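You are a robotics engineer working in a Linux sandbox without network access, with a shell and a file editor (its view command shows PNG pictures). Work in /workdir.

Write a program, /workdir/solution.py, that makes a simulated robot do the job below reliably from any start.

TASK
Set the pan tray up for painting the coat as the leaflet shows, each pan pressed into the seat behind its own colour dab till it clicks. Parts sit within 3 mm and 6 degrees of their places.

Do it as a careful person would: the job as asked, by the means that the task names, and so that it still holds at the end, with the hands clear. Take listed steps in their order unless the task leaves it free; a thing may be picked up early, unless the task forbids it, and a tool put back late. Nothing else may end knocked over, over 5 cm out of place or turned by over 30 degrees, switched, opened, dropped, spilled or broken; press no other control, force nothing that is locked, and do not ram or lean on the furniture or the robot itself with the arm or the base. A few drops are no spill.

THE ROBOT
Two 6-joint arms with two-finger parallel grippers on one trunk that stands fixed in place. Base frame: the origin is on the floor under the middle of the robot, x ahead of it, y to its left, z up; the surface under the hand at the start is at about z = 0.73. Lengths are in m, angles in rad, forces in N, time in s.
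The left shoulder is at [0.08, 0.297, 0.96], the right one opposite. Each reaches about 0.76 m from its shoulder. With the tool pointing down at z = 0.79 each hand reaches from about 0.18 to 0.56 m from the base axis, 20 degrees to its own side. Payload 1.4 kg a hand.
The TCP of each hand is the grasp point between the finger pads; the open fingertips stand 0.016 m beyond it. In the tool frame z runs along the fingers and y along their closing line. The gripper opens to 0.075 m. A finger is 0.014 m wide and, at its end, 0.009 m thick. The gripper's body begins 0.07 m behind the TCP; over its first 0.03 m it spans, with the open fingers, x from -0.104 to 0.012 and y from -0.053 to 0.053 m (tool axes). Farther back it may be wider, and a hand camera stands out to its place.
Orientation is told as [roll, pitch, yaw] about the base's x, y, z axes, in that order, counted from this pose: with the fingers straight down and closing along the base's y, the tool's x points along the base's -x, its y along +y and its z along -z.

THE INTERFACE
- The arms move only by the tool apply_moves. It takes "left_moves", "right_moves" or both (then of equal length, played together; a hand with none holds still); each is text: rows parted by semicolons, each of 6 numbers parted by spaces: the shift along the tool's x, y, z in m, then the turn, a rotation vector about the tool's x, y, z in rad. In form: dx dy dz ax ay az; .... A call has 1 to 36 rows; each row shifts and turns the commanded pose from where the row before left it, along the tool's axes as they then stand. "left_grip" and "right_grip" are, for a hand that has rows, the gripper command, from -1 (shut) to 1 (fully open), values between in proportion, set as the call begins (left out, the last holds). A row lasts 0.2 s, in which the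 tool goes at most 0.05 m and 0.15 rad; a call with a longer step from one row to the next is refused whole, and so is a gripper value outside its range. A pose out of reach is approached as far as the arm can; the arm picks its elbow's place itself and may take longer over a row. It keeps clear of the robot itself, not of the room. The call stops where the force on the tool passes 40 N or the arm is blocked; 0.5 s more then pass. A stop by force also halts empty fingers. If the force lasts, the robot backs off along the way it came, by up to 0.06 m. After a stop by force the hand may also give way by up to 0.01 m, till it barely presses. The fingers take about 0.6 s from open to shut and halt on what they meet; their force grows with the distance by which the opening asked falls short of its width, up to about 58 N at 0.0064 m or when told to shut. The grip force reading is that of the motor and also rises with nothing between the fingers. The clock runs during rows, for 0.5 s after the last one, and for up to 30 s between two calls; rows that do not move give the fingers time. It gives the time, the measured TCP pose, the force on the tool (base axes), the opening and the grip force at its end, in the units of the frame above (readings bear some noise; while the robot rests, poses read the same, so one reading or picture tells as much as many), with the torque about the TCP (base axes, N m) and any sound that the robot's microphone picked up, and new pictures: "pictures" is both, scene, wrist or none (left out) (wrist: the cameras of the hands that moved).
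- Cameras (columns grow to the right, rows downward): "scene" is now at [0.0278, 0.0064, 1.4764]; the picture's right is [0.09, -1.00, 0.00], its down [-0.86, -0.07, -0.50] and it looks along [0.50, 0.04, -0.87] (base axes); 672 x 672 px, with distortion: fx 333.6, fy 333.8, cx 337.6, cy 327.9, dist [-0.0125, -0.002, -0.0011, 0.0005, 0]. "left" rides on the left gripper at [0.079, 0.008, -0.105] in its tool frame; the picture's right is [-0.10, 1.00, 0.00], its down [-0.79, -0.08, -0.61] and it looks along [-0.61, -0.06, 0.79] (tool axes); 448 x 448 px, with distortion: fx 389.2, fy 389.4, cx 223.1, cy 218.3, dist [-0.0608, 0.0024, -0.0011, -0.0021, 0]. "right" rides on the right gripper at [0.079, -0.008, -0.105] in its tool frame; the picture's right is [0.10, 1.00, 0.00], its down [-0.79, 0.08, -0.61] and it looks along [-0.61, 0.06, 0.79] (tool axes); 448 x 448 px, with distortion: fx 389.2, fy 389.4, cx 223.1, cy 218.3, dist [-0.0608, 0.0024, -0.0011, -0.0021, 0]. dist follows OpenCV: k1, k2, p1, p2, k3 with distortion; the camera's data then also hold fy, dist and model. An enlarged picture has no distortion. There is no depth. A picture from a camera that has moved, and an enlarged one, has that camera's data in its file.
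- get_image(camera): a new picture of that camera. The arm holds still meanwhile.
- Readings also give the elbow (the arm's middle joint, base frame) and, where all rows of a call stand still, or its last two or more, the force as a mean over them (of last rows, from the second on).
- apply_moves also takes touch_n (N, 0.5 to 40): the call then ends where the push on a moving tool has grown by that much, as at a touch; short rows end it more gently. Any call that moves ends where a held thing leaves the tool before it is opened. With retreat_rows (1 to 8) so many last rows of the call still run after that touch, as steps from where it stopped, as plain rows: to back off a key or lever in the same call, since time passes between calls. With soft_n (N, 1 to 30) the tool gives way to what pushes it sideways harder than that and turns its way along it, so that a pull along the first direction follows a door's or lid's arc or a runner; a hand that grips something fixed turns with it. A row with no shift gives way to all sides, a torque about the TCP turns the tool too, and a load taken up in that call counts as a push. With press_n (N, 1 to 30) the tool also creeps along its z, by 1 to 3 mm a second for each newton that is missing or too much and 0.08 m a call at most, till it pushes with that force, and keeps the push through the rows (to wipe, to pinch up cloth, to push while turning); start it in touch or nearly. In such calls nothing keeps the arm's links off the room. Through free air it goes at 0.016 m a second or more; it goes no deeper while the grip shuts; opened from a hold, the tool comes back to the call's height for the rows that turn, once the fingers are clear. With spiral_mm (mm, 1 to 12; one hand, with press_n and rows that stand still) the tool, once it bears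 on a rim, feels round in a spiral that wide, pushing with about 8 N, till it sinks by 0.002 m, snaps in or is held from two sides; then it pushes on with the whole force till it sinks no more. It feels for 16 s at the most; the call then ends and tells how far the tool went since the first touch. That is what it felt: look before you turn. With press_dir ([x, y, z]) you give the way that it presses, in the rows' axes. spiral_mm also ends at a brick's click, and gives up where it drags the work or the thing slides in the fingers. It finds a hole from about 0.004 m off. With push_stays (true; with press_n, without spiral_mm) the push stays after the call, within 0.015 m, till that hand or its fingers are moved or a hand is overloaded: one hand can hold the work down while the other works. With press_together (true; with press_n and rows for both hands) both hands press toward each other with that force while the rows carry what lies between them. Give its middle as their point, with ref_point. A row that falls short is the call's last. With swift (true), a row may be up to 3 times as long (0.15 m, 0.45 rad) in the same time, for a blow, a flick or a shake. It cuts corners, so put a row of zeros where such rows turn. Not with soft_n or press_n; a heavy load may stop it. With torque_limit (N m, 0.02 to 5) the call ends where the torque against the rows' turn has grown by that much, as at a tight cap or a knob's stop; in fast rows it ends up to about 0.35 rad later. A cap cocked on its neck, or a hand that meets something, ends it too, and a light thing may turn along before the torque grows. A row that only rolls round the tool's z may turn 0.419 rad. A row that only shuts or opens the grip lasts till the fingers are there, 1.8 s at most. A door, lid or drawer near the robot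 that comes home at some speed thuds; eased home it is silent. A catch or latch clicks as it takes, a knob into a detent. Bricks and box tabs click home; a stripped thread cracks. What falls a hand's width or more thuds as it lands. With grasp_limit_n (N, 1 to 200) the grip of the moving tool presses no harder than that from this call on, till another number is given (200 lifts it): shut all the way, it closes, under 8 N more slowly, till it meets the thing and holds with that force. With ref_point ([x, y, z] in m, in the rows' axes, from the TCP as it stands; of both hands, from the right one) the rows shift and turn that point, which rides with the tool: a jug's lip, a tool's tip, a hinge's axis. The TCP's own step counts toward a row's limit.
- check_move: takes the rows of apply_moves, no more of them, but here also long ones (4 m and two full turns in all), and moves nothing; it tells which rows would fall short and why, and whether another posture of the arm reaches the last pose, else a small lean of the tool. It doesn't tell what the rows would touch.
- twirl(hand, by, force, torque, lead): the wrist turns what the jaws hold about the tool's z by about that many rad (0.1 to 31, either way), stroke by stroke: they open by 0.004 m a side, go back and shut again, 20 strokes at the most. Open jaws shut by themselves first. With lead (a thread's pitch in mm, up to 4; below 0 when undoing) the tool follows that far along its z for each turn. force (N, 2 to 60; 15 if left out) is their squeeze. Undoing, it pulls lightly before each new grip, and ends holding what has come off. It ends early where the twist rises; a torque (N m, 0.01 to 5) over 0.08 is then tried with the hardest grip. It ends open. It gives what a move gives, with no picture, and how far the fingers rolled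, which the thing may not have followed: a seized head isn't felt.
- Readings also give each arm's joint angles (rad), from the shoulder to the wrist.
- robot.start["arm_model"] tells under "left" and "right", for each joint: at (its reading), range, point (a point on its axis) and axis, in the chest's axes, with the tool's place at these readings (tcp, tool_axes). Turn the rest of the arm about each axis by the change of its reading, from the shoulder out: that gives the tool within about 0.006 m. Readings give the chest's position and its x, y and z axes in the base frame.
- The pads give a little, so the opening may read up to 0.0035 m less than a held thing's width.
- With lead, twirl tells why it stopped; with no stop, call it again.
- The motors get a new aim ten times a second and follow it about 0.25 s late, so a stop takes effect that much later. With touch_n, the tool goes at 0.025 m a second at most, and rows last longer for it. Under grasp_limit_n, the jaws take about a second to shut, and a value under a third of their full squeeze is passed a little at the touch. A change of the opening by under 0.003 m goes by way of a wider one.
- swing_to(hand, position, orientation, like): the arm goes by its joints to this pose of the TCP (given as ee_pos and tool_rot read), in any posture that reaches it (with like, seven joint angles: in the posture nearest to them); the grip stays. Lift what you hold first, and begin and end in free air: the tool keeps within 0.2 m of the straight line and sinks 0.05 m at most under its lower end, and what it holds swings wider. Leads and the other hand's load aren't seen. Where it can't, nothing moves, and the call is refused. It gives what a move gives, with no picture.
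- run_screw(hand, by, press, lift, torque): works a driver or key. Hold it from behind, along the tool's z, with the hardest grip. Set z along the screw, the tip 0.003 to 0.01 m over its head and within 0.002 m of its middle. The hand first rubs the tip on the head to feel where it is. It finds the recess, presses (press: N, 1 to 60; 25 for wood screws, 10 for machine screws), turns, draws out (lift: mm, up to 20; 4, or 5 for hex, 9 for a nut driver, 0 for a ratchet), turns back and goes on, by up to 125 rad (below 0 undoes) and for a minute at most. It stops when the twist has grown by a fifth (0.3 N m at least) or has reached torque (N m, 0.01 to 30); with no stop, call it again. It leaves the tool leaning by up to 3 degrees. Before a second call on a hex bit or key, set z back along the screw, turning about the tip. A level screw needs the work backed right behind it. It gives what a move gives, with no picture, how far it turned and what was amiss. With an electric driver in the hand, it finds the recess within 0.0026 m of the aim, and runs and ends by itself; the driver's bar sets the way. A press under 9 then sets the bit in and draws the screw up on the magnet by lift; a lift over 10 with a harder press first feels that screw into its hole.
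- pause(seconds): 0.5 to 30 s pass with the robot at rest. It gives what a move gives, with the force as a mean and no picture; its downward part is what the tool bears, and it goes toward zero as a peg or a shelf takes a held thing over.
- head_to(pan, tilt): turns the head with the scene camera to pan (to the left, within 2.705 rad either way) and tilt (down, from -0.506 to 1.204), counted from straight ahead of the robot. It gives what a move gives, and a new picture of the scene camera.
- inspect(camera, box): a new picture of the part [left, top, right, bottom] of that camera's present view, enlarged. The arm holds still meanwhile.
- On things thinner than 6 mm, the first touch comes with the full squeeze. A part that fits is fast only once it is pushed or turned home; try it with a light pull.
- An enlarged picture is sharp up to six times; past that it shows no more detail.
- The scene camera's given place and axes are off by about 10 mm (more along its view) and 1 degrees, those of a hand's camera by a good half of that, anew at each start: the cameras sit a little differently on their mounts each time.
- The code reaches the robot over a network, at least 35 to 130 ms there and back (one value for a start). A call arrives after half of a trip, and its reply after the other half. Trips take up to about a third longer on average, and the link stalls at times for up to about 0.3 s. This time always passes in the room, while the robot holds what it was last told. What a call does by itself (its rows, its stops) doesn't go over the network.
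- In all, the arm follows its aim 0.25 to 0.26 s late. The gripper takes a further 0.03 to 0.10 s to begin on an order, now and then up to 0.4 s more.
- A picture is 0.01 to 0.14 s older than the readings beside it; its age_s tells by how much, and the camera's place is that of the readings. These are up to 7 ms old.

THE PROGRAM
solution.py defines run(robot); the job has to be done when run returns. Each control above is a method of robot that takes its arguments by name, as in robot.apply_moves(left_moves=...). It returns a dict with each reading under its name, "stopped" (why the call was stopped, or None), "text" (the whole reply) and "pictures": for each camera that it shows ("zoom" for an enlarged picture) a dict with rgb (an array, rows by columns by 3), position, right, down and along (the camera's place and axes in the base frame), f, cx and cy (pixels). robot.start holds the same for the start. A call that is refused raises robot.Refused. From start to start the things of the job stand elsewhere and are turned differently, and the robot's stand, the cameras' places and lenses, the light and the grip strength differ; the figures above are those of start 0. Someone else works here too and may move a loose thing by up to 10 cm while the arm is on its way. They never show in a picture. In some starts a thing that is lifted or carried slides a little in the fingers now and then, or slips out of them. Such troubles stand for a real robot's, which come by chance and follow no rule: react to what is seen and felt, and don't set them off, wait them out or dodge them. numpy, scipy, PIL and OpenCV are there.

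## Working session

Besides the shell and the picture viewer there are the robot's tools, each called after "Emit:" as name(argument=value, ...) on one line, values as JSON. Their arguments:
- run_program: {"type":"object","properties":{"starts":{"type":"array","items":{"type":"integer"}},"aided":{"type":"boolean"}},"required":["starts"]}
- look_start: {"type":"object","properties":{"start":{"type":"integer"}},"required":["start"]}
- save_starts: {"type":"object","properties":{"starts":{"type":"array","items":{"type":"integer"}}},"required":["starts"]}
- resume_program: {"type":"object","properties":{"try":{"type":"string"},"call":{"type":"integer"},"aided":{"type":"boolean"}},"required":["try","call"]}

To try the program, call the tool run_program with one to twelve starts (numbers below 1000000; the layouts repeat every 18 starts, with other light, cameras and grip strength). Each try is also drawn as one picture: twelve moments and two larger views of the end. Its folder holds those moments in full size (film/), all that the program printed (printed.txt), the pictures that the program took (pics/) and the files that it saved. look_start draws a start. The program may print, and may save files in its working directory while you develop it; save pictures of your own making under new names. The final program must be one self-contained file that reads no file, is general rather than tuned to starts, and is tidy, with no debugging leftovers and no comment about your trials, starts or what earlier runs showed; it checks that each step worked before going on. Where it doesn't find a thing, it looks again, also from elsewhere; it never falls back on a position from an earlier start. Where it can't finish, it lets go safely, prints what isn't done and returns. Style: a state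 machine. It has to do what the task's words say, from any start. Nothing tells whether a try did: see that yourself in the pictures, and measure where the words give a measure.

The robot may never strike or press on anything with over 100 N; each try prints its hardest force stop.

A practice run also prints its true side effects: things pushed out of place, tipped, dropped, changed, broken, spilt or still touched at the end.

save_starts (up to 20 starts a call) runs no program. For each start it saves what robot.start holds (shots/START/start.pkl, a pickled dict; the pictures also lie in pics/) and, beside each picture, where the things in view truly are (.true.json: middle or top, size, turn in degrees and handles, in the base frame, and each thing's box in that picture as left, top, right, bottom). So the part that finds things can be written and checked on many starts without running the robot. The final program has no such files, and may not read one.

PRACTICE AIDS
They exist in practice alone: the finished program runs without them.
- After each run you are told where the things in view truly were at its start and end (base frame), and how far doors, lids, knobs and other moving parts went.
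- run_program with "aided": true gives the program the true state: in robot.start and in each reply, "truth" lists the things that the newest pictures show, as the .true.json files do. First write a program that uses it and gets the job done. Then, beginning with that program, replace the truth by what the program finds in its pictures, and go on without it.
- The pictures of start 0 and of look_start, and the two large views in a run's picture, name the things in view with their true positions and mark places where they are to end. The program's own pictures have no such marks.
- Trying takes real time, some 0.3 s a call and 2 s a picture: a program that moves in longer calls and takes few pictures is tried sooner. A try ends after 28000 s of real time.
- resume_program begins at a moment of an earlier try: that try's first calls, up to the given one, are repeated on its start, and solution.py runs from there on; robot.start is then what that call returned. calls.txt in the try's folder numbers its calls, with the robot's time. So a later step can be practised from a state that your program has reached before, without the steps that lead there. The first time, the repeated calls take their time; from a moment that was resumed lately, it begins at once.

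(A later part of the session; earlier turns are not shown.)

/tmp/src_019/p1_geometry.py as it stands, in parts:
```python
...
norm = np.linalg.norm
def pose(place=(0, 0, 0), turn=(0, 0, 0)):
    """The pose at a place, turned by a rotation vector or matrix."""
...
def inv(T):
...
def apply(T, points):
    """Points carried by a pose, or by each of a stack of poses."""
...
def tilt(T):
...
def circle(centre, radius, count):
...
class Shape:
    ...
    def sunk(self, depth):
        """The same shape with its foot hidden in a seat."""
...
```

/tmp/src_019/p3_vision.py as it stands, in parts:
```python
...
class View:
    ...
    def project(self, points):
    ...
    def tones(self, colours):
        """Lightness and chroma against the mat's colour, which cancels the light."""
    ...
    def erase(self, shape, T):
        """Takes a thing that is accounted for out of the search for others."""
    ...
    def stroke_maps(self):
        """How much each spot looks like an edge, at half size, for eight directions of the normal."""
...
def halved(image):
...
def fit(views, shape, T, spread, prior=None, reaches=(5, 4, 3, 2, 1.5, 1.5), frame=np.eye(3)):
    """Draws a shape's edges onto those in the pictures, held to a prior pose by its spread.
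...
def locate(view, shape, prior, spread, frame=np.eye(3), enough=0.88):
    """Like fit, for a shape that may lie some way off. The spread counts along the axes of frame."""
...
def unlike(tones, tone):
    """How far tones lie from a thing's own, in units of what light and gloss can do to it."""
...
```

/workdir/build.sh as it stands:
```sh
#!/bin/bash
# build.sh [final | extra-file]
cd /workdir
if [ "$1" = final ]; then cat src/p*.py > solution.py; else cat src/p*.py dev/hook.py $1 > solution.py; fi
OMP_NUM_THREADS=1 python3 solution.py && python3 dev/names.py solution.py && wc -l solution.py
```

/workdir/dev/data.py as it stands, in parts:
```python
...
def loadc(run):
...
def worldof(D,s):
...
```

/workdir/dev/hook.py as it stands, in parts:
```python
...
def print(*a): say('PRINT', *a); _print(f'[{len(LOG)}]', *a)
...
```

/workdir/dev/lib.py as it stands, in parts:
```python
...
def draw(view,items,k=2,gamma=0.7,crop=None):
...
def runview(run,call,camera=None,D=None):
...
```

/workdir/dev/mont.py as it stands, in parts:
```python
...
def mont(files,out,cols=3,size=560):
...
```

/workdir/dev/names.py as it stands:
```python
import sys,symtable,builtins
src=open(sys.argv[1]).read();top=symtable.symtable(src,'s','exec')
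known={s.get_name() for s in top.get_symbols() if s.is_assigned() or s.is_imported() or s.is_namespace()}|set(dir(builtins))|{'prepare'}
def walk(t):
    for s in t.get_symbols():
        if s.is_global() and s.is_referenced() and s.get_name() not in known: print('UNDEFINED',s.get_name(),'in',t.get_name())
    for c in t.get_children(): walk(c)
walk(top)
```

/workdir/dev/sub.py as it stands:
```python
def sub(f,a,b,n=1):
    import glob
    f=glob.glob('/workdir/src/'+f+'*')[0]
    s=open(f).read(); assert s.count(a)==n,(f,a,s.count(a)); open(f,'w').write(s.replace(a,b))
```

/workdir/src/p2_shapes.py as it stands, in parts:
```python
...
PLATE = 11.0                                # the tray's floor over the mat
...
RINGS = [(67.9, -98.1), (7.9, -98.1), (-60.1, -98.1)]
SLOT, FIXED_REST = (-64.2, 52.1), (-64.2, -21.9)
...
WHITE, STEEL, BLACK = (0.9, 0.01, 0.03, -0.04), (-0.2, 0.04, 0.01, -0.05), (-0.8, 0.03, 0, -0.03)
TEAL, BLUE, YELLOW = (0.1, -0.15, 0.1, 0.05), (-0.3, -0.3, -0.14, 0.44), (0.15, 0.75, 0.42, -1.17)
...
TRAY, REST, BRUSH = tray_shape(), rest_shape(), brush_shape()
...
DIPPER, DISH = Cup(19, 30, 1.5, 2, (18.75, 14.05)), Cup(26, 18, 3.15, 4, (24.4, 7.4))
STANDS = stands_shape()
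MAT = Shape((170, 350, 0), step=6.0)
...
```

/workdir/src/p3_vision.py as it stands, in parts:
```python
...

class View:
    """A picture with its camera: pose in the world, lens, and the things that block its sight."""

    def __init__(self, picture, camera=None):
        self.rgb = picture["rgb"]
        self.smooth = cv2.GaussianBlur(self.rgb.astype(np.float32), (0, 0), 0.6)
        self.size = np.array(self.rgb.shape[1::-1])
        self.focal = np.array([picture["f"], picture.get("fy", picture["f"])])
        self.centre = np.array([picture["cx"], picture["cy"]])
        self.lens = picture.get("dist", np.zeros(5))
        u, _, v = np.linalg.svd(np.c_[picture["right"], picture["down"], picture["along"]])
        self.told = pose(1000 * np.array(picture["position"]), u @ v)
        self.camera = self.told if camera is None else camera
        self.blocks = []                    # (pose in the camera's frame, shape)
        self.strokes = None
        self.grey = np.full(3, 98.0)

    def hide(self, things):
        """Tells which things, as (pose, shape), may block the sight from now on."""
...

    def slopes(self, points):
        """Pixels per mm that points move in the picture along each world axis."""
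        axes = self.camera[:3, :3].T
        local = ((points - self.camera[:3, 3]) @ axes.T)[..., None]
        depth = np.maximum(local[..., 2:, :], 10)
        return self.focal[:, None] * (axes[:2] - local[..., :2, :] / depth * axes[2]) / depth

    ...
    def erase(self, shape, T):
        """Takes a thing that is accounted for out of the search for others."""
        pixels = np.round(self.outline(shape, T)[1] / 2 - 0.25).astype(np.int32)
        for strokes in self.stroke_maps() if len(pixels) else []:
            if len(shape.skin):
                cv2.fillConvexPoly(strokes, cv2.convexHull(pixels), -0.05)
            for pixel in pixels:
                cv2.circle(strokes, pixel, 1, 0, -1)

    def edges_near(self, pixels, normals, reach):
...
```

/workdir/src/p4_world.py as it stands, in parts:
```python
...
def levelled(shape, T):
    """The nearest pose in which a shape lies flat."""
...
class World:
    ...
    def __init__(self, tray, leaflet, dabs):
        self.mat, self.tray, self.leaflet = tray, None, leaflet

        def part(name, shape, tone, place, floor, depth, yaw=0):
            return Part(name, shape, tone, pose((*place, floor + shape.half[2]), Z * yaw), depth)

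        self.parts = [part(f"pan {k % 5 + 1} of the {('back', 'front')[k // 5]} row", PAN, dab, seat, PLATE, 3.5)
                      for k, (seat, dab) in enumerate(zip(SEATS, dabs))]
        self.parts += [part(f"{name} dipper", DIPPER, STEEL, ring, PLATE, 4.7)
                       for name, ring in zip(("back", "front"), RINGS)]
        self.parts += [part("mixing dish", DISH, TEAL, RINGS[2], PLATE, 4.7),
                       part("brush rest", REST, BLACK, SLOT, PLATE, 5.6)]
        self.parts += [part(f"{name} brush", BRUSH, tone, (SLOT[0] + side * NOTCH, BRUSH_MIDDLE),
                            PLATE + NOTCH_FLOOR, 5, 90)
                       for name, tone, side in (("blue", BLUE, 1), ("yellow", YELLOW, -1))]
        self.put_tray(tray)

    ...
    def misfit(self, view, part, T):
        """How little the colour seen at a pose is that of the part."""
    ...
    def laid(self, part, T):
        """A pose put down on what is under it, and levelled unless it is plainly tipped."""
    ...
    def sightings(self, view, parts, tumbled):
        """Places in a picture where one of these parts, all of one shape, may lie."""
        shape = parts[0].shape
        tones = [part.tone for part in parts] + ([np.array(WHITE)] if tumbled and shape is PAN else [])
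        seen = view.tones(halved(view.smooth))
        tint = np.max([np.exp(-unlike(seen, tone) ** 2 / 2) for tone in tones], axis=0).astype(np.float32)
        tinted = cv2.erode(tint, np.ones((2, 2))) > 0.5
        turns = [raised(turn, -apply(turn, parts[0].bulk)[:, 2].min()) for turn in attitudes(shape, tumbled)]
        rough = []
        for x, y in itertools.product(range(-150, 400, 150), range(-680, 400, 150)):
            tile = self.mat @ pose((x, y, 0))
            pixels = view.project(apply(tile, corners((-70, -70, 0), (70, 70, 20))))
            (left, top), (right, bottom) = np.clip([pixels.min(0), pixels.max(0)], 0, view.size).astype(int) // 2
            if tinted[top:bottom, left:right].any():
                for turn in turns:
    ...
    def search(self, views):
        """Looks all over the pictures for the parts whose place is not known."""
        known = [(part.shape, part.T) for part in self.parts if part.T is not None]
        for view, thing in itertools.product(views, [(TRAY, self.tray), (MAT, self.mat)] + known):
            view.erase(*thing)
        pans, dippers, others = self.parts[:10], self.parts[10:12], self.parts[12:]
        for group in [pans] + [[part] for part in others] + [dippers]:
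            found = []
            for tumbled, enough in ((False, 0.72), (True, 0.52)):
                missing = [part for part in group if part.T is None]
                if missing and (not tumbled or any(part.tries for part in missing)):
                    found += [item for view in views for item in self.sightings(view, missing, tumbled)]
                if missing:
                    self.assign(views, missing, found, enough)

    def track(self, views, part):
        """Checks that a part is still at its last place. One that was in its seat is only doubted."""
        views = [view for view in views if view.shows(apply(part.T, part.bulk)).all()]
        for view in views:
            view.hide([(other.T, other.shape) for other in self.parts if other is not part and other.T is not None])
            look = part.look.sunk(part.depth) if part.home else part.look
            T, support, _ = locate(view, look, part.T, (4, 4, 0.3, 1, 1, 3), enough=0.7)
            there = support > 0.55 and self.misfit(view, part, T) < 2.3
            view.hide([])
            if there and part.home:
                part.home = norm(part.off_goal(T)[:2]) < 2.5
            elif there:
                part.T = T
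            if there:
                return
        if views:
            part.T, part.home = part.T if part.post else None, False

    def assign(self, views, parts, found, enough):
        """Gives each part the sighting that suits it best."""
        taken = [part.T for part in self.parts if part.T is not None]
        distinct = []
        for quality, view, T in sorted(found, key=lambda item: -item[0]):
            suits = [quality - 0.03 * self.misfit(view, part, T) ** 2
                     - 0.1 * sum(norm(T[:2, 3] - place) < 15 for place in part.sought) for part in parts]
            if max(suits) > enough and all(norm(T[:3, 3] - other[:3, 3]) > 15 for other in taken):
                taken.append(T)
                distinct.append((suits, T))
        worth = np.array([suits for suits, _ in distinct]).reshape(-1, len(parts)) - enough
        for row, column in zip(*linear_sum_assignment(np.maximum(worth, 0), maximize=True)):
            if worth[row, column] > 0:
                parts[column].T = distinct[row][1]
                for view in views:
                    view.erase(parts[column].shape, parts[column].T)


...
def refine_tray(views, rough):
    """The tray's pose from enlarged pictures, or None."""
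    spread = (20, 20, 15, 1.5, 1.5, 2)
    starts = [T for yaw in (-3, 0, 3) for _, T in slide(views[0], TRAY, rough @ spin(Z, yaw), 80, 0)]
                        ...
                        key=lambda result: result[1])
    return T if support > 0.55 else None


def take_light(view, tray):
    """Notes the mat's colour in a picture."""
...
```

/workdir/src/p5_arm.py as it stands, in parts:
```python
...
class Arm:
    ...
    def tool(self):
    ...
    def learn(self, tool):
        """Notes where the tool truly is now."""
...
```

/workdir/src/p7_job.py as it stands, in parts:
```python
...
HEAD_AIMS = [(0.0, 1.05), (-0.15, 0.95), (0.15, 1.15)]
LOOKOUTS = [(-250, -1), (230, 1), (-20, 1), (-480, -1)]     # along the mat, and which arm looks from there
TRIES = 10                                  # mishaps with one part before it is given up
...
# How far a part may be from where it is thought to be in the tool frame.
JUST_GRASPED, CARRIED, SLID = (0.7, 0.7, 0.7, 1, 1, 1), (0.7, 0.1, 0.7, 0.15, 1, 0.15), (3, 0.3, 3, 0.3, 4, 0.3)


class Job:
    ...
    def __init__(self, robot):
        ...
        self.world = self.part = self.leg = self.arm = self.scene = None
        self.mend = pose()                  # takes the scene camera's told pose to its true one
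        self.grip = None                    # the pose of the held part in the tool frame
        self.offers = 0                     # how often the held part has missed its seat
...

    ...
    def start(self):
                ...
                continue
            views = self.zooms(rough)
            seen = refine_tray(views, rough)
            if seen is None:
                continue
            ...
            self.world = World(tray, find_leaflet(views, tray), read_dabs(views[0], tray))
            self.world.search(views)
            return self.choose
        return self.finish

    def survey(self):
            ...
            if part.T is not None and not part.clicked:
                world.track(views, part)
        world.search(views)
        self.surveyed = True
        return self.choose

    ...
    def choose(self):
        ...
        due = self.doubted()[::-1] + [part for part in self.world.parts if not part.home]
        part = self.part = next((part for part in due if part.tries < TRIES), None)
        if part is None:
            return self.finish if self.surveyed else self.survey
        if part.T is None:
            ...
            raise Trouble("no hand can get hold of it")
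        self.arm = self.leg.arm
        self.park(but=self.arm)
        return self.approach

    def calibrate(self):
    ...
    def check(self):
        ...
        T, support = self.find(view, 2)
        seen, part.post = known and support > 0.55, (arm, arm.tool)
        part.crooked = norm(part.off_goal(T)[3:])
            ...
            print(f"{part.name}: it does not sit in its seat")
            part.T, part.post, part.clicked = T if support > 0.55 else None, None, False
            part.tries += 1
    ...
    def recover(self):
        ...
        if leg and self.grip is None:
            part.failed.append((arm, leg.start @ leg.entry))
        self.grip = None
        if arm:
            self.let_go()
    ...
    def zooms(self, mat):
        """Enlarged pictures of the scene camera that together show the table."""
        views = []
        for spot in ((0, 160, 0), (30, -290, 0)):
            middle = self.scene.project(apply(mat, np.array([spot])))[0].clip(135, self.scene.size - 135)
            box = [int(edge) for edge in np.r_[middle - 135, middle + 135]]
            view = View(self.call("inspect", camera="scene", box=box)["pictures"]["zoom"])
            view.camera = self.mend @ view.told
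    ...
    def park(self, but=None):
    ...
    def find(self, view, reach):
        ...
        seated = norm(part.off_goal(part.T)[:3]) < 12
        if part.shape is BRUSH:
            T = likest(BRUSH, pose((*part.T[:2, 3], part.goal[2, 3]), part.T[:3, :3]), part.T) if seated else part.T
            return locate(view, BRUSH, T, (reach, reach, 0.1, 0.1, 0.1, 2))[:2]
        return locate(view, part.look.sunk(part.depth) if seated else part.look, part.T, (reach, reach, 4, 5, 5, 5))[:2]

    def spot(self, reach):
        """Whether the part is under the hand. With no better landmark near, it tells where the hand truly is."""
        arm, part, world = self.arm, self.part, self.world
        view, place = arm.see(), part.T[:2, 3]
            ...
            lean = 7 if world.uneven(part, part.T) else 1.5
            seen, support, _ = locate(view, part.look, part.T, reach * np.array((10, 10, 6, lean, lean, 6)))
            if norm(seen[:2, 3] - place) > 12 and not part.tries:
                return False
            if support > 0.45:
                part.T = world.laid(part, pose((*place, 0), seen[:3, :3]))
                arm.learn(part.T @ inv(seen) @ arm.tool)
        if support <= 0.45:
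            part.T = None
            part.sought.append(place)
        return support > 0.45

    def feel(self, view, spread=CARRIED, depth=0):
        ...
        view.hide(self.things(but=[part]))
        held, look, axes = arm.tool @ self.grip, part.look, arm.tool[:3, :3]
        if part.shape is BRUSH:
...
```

```bash
cd /workdir/dev; cat > /tmp/e2.py <<'EOF'
from sub import sub
# 5 spot
sub('p7','''            seen, support, _ = locate(view, part.look, part.T, reach * np.array((10, 10, 6, lean, lean, 6)))
            if norm(seen[:2, 3] - place) > 12 and not part.tries:
                return False
            if support > 0.45:
                part.T = world.laid(part, pose((*place, 0), seen[:3, :3]))
                arm.learn(part.T @ inv(seen) @ arm.tool)
        if support <= 0.45:
            part.T = None
            part.sought.append(place)
        return support > 0.45
''','''            for doubt in (reach, 1.8 * reach):
                seen, support, _ = locate(view, part.look, part.T, doubt * np.array((10, 10, 6, lean, lean, 6)))
                if support > SURE:
                    break
            if norm(seen[:2, 3] - place) > 12:
                if not part.tries:
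                    return False
                take_light(view, world.mat)
                support *= world.misfit(view, part, seen) < 3
            if support > SURE:
                part.T = world.laid(part, pose((*place, 0), seen[:3, :3]))
                arm.learn(part.T @ inv(seen) @ arm.tool)
        if support <= SURE:
            part.T = None
            part.sought.append(place)
        return support > SURE
''')
sub('p7','known and support > 0.55, (arm','known and support > SURE, (arm')
sub('p7','T if support > 0.55 else None, None, False','T if support > SURE else None, None, False')
sub('p4','there = support > 0.55 and','there = support > SURE and')
sub('p4','return T if support > 0.55 else None','return T if support > SURE else None')
sub('p3','''class View:
''','''SURE = 0.55                                 # the share of a thing's edges that must show in a picture


class View:
''')
sub('p7','''        self.arm = self.leg.arm
        self.park(but=self.arm)
        return self.approach
''','''        self.arm, self.fixes = self.leg.arm, self.leg.arm.fixes
        self.park(but=self.arm)
        return self.approach
''')
sub('p7','''            part.failed.append((arm, leg.start @ leg.entry))
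''','''            part.failed.append((arm, leg.start @ leg.entry))
            arm.fixes = self.fixes
''')
sub('p7','''        self.grip = None                    # the pose''','''        self.fixes = None                   # what was known of the arm before it went for the part
        self.grip = None                    # the pose''')
# 7 brush
sub('p7','''        if part.shape is BRUSH:
            spread, axes = (0.3, 1.5, 0.1, 0.1, 0.3, 1.5), levelled(BRUSH, held)[:3, :3]
        elif depth:
            look = look.sunk(depth)
        seen, support, _ = fit([view], look, held, spread, frame=axes)
        if support < 0.8:
            slid, better, _ = locate(view, look, held, SLID, arm.tool[:3, :3])
''','''        if part.shape is BRUSH:
            spread, wider, axes = BRUSH_CARRIED, BRUSH_SLID, levelled(BRUSH, held)[:3, :3]
        elif depth:
            look = look.sunk(depth)
        seen, support, _ = fit([view], look, held, spread, frame=axes)
        if support < 0.8:
            slid, better, _ = locate(view, look, held, wider, axes)
''')
sub('p7','held, look, axes = arm.tool @ self.grip, part.look, arm.tool[:3, :3]','held, look, wider, axes = arm.tool @ self.grip, part.look, SLID, arm.tool[:3, :3]')
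sub('p7','''(3, 0.3, 3, 0.3, 4, 0.3)
''','''(3, 0.3, 3, 0.3, 4, 0.3)
BRUSH_CARRIED, BRUSH_SLID = (0.3, 1.5, 0.1, 0.1, 0.3, 1.5), (0.3, 0.3, 3, 0.3, 4, 0.3)      # along and across it
''')
# 8
sub('p7','''        part = self.part = next((part for part in due if part.tries < TRIES), None)
        if part is None:
''','''        part = self.part = next((part for part in due if part.tries < TRIES), None)
        if part is None or part.shape is BRUSH and not self.world.rest.home:
''')
sub('p4','''        self.parts += [part("mixing dish", DISH, TEAL, RINGS[2], PLATE, 4.7),
                       part("brush rest", REST, BLACK, SLOT, PLATE, 5.6)]
''','''        self.rest = part("brush rest", REST, BLACK, SLOT, PLATE, 5.6)
        self.parts += [part("mixing dish", DISH, TEAL, RINGS[2], PLATE, 4.7), self.rest]
''')
# 6 search
sub('p3','''        self.strokes = None
''','''        self.strokes = None
        self.covered = np.zeros(self.size[::-1] // 2, np.uint8)     # where things have been found, at half size
        self.open = np.ones(self.size[::-1] // 2, np.float32)       # and where they may still be
''')
sub('p3','''        for strokes in self.stroke_maps() if len(pixels) else []:
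            if len(shape.skin):
                cv2.fillConvexPoly(strokes, cv2.convexHull(pixels), -0.05)
            for pixel in pixels:
                cv2.circle(strokes, pixel, 1, 0, -1)
''','''        if len(pixels) and len(shape.skin):
            for image, value in [(self.covered, 1)] + [(strokes, -0.05) for strokes in self.stroke_maps()]:
                cv2.fillConvexPoly(image, cv2.convexHull(pixels), value)
        for strokes, pixel in itertools.product(self.stroke_maps(), pixels):
            cv2.circle(strokes, pixel, 1, 0, -1)

    def erase_unchanged(self, earlier):
        """Keeps the search to what differs from an earlier picture, or lay under a loose thing then."""
        now, then = (view.tones(halved(view.smooth)) for view in (self, earlier))
        changed = (cv2.blur(norm(now - then, axis=2), (3, 3)) > 0.12) | earlier.covered
        self.open = cv2.dilate(changed, np.ones((5, 5))).astype(np.float32)
        self.strokes = [np.minimum(strokes, strokes * self.open) for strokes in self.stroke_maps()]
''')
sub('p4','''        tint = np.max([np.exp(-unlike(seen, tone) ** 2 / 2) for tone in tones], axis=0).astype(np.float32)
''','''        tint = np.max([np.exp(-unlike(seen, tone) ** 2 / 2) for tone in tones], axis=0).astype(np.float32) * view.open
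''')
sub('p4','''            found = []
            for tumbled, enough in ((False, 0.72), (True, 0.52)):
                missing = [part for part in group if part.T is None]
                if missing and (not tumbled or any(part.tries for part in missing)):
                    found += [item for view in views for item in self.sightings(view, missing, tumbled)]
                if missing:
                    self.assign(views, missing, found, enough)
''','''            missing = [part for part in group if part.T is None]
            ways = (False, True) if any(part.tries for part in missing) else (False,) if missing else ()
            found = [item for view in views for tumbled in ways for item in self.sightings(view, missing, tumbled)]
            for enough in (0.72, 0.52):
                self.assign(views, [part for part in missing if part.T is None], found, enough)
''')
sub('p4','''        for view, thing in itertools.product(views, [(TRAY, self.tray), (MAT, self.mat)] + known):
''','''        for view, thing in itertools.product(views, [(TRAY, self.tray), (MAT, self.mat), (STANDS, self.mat)] + known):
''')
sub('p4','''        worth = np.array([suits for suits, _ in distinct]).reshape(-1, len(parts)) - enough
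''','''        worth = np.array([suits for suits, _ in distinct]).reshape(len(distinct), len(parts)) - enough
''')
sub('p4','if max(suits) > enough and','if max(suits, default=0) > enough and')
sub('p7','''            views = self.zooms(rough)
''','''            self.boxes = [self.scene.box_round(apply(rough, np.array([spot]))[0], 135) for spot in ZOOM_SPOTS]
            views = self.zooms(rough)
''')
sub('p7','''            self.world.search(views)
            return self.choose
''','''            self.world.search(views)
            self.backdrops = views if all(part.T is not None for part in self.world.parts) else []
            return self.choose
''')
sub('p7','''                world.track(views, part)
''','''                world.track(views, part)
        for view, earlier in zip(views, self.backdrops):
            view.erase_unchanged(earlier)
''')
sub('p7','''        for spot in ((0, 160, 0), (30, -290, 0)):
            middle = self.scene.project(apply(mat, np.array([spot])))[0].clip(135, self.scene.size - 135)
            box = [int(edge) for edge in np.r_[middle - 135, middle + 135]]
''','''        for box in self.boxes:
''')
sub('p7','''LOOKOUTS =''','''ZOOM_SPOTS = [(0, 160, 0), (30, -290, 0)]   # on the mat
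LOOKOUTS =''')
sub('p7','''        self.mend = pose()   ''','''        self.boxes = []                     # the parts of the scene camera's picture that are enlarged
        self.backdrops = []                 # those pictures at first, if every part was found in them
        self.mend = pose()   ''')
sub('p3','''    def slopes(self, points):
''','''    def box_round(self, point, half):
        middle = self.project(point).clip(half, self.size - half)
        return [int(edge) for edge in np.r_[middle - half, middle + half]]

    def slopes(self, points):
''')
EOF
PYTHONPATH=. python3 /tmp/e2.py && cd .. && ./build.sh; grep -n "survey\|PRINT\|==" runs/019_start5/trace.txt | tail -40; grep -n "survey\|PRINT\|==" runs/019_start12/trace.txt | head -20
```

```text
1895 solution.py
257:[539 t1004.9] == mixing dish at [ 600. -139.  746.] tilt 1: right c12.9 w52/66 lean 29,30 slack 56,67 
271:[575 t1060.3] == brush rest at [ 576. -233.  756.] tilt 6: right c6.6 w8/22 lean 15,10 slack 27,46 via [415.  -2. 750.]
273:[577 t1068.6] == brush rest at [ 576. -233.  763.] tilt 16: right c7.8 w8/22 lean 15,30 slack 27,62 via [416.  58. 750.]
275:[581 t1075.5] PRINT brush rest: the right hand does not get to its aim
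277:[587 t1085.3] survey tray [565.71  56.33] missing [] doubted []
278:[587 t1085.3] == brush rest at [ 566. -230.  766.] tilt 23: right c11.9 w8/22 lean 27,50 slack 66,53 via [416. 118. 750.]
280:[589 t1097.8] == brush rest at [ 566. -230.  770.] tilt 37: right c13.7 w8/22 lean 13,50 slack 27,53 via [416. 118. 750.]
282:[593 t1104.9] PRINT brush rest: the right hand does not get to its aim
284:[597 t1111.5] survey tray [565.71  56.33] missing [] doubted []
285:[597 t1111.5] == brush rest at [ 574. -227.  772.] tilt 48: right c21.6 w8/22 lean 12,60 slack 14,47 via [418. 218. 750.]
287:[601 t1127.1] PRINT brush rest: the right hand does not get to its aim
289:[605 t1133.7] survey tray [565.71  56.33] missing [] doubted []
290:[605 t1133.7] == brush rest at [ 574. -226.  772.] tilt 49: right c25.2 w8/22 lean 12,60 slack 13,47 via [418. 218. 750.]
292:[609 t1148.6] PRINT brush rest: the right hand does not get to its aim
294:[613 t1155.0] survey tray [565.71  56.33] missing [] doubted []
295:[613 t1155.0] == brush rest at [ 574. -227.  772.] tilt 48: right c27.9 w8/22 lean 12,60 slack 14,47 via [418. 218. 750.]
297:[618 t1171.0] PRINT brush rest: the right hand does not get to its aim
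299:[622 t1177.6] survey tray [565.71  56.33] missing [] doubted []
300:[622 t1177.6] == brush rest at [ 575. -227.  772.] tilt 47: right c29.5 w8/22 lean 13,60 slack 17,47 via [418. 218. 750.]
302:[625 t1192.1] PRINT brush rest: the right hand does not get to its aim
304:[629 t1198.7] survey tray [565.71  56.33] missing [] doubted []
305:[629 t1198.7] == brush rest at [ 574. -226.  772.] tilt 48: right c34.1 w8/22 lean 12,60 slack 13,47 via [418. 218. 750.]
307:[633 t1214.9] PRINT brush rest: the right hand does not get to its aim
309:[637 t1221.3] survey tray [565.71  56.33] missing [] doubted []
310:[637 t1221.3] == brush rest at [ 574. -227.  772.] tilt 48: right c36.6 w8/22 lean 13,60 slack 14,47 via [418. 218. 750.]
312:[641 t1237.7] PRINT brush rest: the right hand does not get to its aim
314:[645 t1244.3] survey tray [565.71  56.33] missing [] doubted []
315:[645 t1244.3] == blue brush at [ 438. -194.  751.] tilt 1: left c8.1 w10/24 lean 29,20 slack 3,36 
330:[679 t1301.2] PRINT blue brush: it does not sit in its seat
332:[679 t1301.2] == blue brush at [517.  80. 770.] tilt 180: left c2.6 w10/24 lean 10,10 slack 38,38 
348:[715 t1349.2] == yellow brush at [ 498. -195.  751.] tilt 2: right c7.4 w10/24 lean 18,28 slack 41,50 
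351:[717 t1354.2] == yellow brush at [ 499. -190.  751.] tilt 2: right c7.4 w10/24 lean 18,28 slack 41,50 
368:[753 t1405.3] survey tray [565.71  56.33] missing [] doubted ['yellow brush']
372:[755 t1419.2] PRINT yellow brush: it does not sit in its seat
379:[762 t1441.1] == yellow brush at [480.  73. 778.] tilt 0: left c2.3 w10/24 lean 0,0 slack 23,25 
396:[797 t1492.0] survey tray [565.71  56.33] missing [] doubted ['yellow brush']
417:[861 t1578.0] PRINT audit trouble pan 4 of the back row the left hand does not get to its aim
442:[969 t1705.5] PRINT Not done: back dipper is not in its place.
443:[969 t1705.5] PRINT Not done: front dipper is not in its place.
444:[969 t1705.5] PRINT Not done: brush rest is not in its place.
8:[10 t57.6] == pan 1 of the back row at [359. 330. 745.] tilt 0: left c2.7 w24/38 lean 0,0 slack 56,43 
21:[35 t89.9] == pan 2 of the back row at [209. 215. 745.] tilt 0: left c4.4 w24/38 lean 0,0 slack 22,40 
23:[40 t101.3] survey tray [338.39  26.78] missing [] doubted []
24:[40 t101.3] == pan 2 of the back row at [209. 215. 745.] tilt 0: left c4.4 w24/38 lean 0,0 slack 22,40 
27:[44 t119.9] PRINT pan 2 of the back row: it is not where it was
29:[48 t128.0] survey tray [338.39  26.78] missing [] doubted []
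30:[48 t128.0] == pan 2 of the back row at [209. 215. 745.] tilt 0: left c7.4 w24/38 lean 0,0 slack 22,40 
33:[52 t149.5] PRINT pan 2 of the back row: it is not where it was
35:[56 t157.7] survey tray [338.39  26.78] missing [] doubted []
36:[56 t157.7] == pan 2 of the back row at [209. 215. 745.] tilt 0: left c10.4 w24/38 lean 0,0 slack 22,40 
38:[61 t181.1] survey tray [338.39  26.78] missing [] doubted []
39:[61 t181.1] == pan 2 of the back row at [264.   6. 785.] tilt 88: left c20.2 w34/48 lean 48,40 slack 27,39 via [459. 206. 745.]
42:[66 t227.6] survey tray [338.39  26.78] missing [] doubted []
44:[66 t227.6] PRINT pan 2 of the back row: no hand can get hold of it
46:[68 t227.6] survey tray [338.39  26.78] missing [] doubted []
48:[68 t227.6] PRINT pan 2 of the back row: no hand can get hold of it
50:[70 t227.6] survey tray [338.39  26.78] missing [] doubted []
51:[70 t227.6] == pan 3 of the back row at [284. 273. 745.] tilt 1: left c2.8 w24/38 lean 1,0 slack 36,37 
64:[94 t309.4] == pan 4 of the back row at [284. 330. 745.] tilt 1: left c3.4 w34/48 lean 1,0 slack 27,34 
77:[119 t348.0] == pan 5 of the back row at [265. 227. 745.] tilt 1: left c3.7 w34/48 lean 1,0 slack 29,27 
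```

```bash
cd /workdir/dev; python3 - <<'EOF'
from sub import sub
sub('p7','''        for view, earlier in zip(views, self.backdrops):
            view.erase_unchanged(earlier)
''','''        if self.part is None or self.part.tries < TRIES / 2:
            for view, earlier in zip(views, self.backdrops):
                view.erase_unchanged(earlier)
''')
EOF
cat > t43.py <<'EOF'
from data import *
def zoom(run,call,D):
    v=runview(run,call,None,D);v.camera=D['mend']@v.told;take_light(v,D['tray']);return v
def warped(a,b,D):
    K=lambda v:np.array([[v.focal[0],0,v.centre[0]],[0,v.focal[1],v.centre[1]],[0,0,1]])
    H=K(b)@b.camera[:3,:3].T@a.camera[:3,:3]@inv(K(a))
    c=copy.copy(b);c.rgb=cv2.warpPerspective(a.rgb,H,tuple(b.size),flags=cv2.INTER_CUBIC,borderMode=cv2.BORDER_REPLICATE)
    c.smooth=cv2.GaussianBlur(c.rgb.astype(np.float32),(0,0),0.6);c.strokes=None;c.covered=b.covered*0;c.grey=a.grey
    return c
ims=[]
for run,call,lost in (('019_start5',514,[10,11,13]),('019_start5',587,[10,11,13]),('019_start12',61,[1])):
    D=loadc(run);S=D['snap']
    s0=next(s for s in S if s['name']=='start');s=next(s for s in S if s['name']=='survey' and s['call']==call)
    w0=worldof(D,s0);w=worldof(D,s)
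    vs=[zoom(run,call-k,D) for k in (1,0)];bs=[warped(zoom(run,5-k,D),v,D) for k,v in zip((1,0),vs)]
    for b in bs:
        for p in w0.parts: b.erase(p.shape,p.T)
    for i in lost: print('  was',i,None if w.parts[i].T is None else w.parts[i].T[:3,3]);w.parts[i].T=None;w.parts[i].tries=1;w.parts[i].home=False
    t=time.time()
    for v,b in zip(vs,bs): v.erase_unchanged(b)
    w.search(vs)
    for i in lost: T=w.parts[i].T;print(run,i,None if T is None else (T[:3,3],round(float(tilt(T)))),round(time.time()-t))
    v=vs[1 if lost[0]>9 else 0];im=draw(v,[(w.parts[i].shape,w.parts[i].T) for i in lost if w.parts[i].T is not None])
    im=np.uint8(im*(0.6+0.4*cv2.resize(v.open,im.shape[1::-1]))[...,None]);ims.append(im)
mont(ims,'/tmp/m.jpg',3,660)
EOF
OMP_NUM_THREADS=1 python3 t43.py; cat ../runs/019_start5/*.json 2>/dev/null | head -5
```

```text
  was 10 [ 779.06 -262.93  744.87]
  was 11 [434.62 -25.72 756.99]
  was 13 [ 576.08 -232.76  756.1 ]
019_start5 10 (array([ 779.55, -263.03,  744.95]), 0) 28
019_start5 11 (array([ 358.  , -111.55,  748.86]), 89) 28
019_start5 13 (array([ 684.04, -328.72,  733.93]), 90) 28
  was 10 [ 779.16 -262.96  744.78]
  was 11 [533.33 -92.91 757.03]
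  was 13 [ 565.79 -229.88  765.7 ]
019_start5 10 (array([ 779.58, -263.05,  744.94]), 0) 22
019_start5 11 (array([ 358.04, -111.41,  748.99]), 90) 22
019_start5 13 (array([ 684.05, -328.73,  733.92]), 90) 22
  was 1 [264.23   5.66 784.97]
019_start12 1 (array([208.73, 214.88, 745.01]), 0) 7
```

View /tmp/m.jpg

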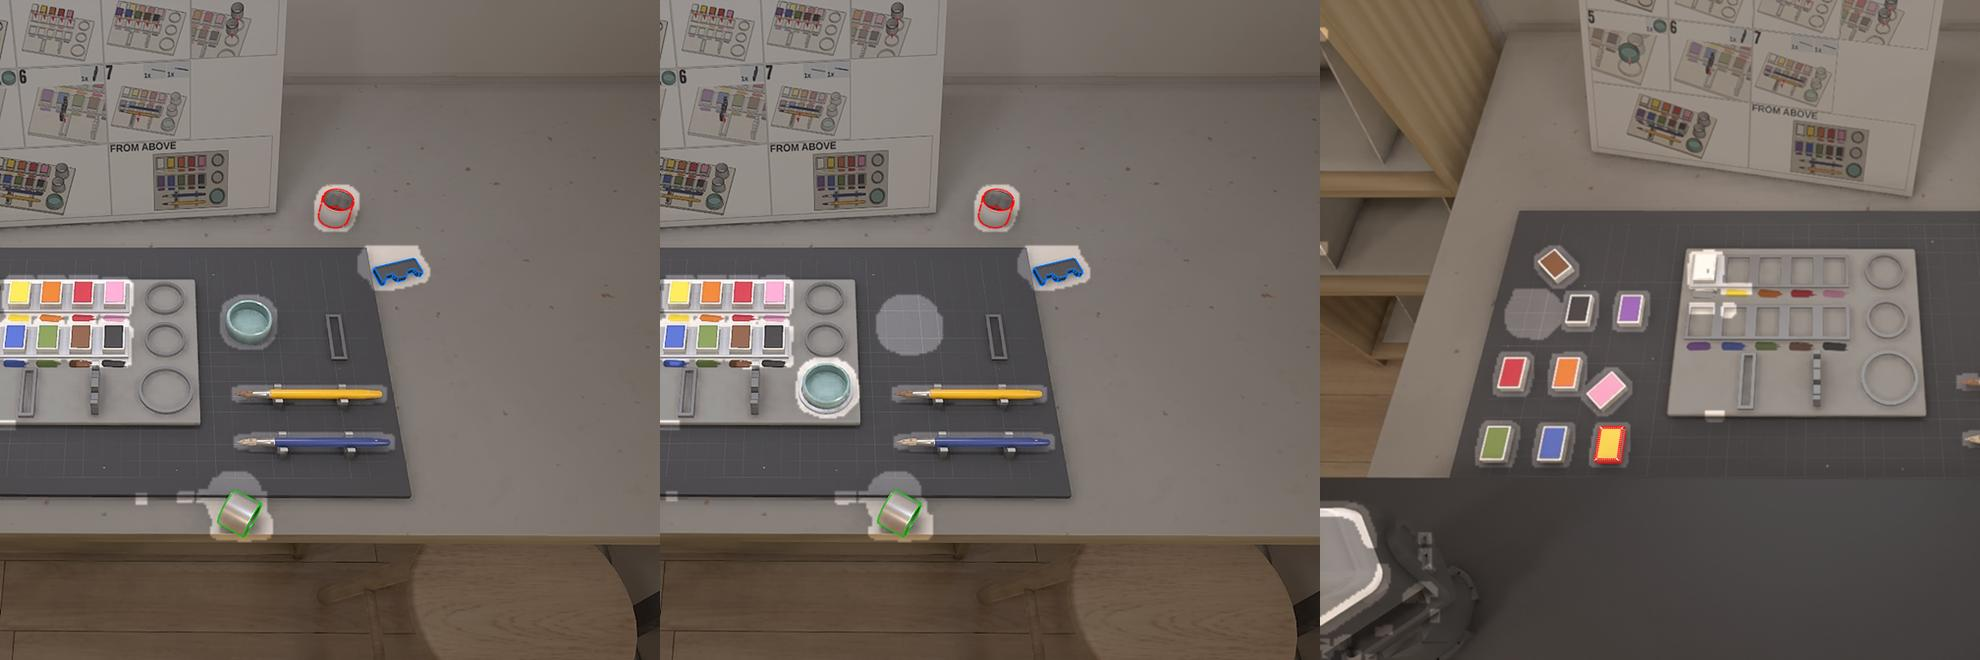

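```bash
cd /workdir; ./build.sh
```

```text
1896 solution.py
```

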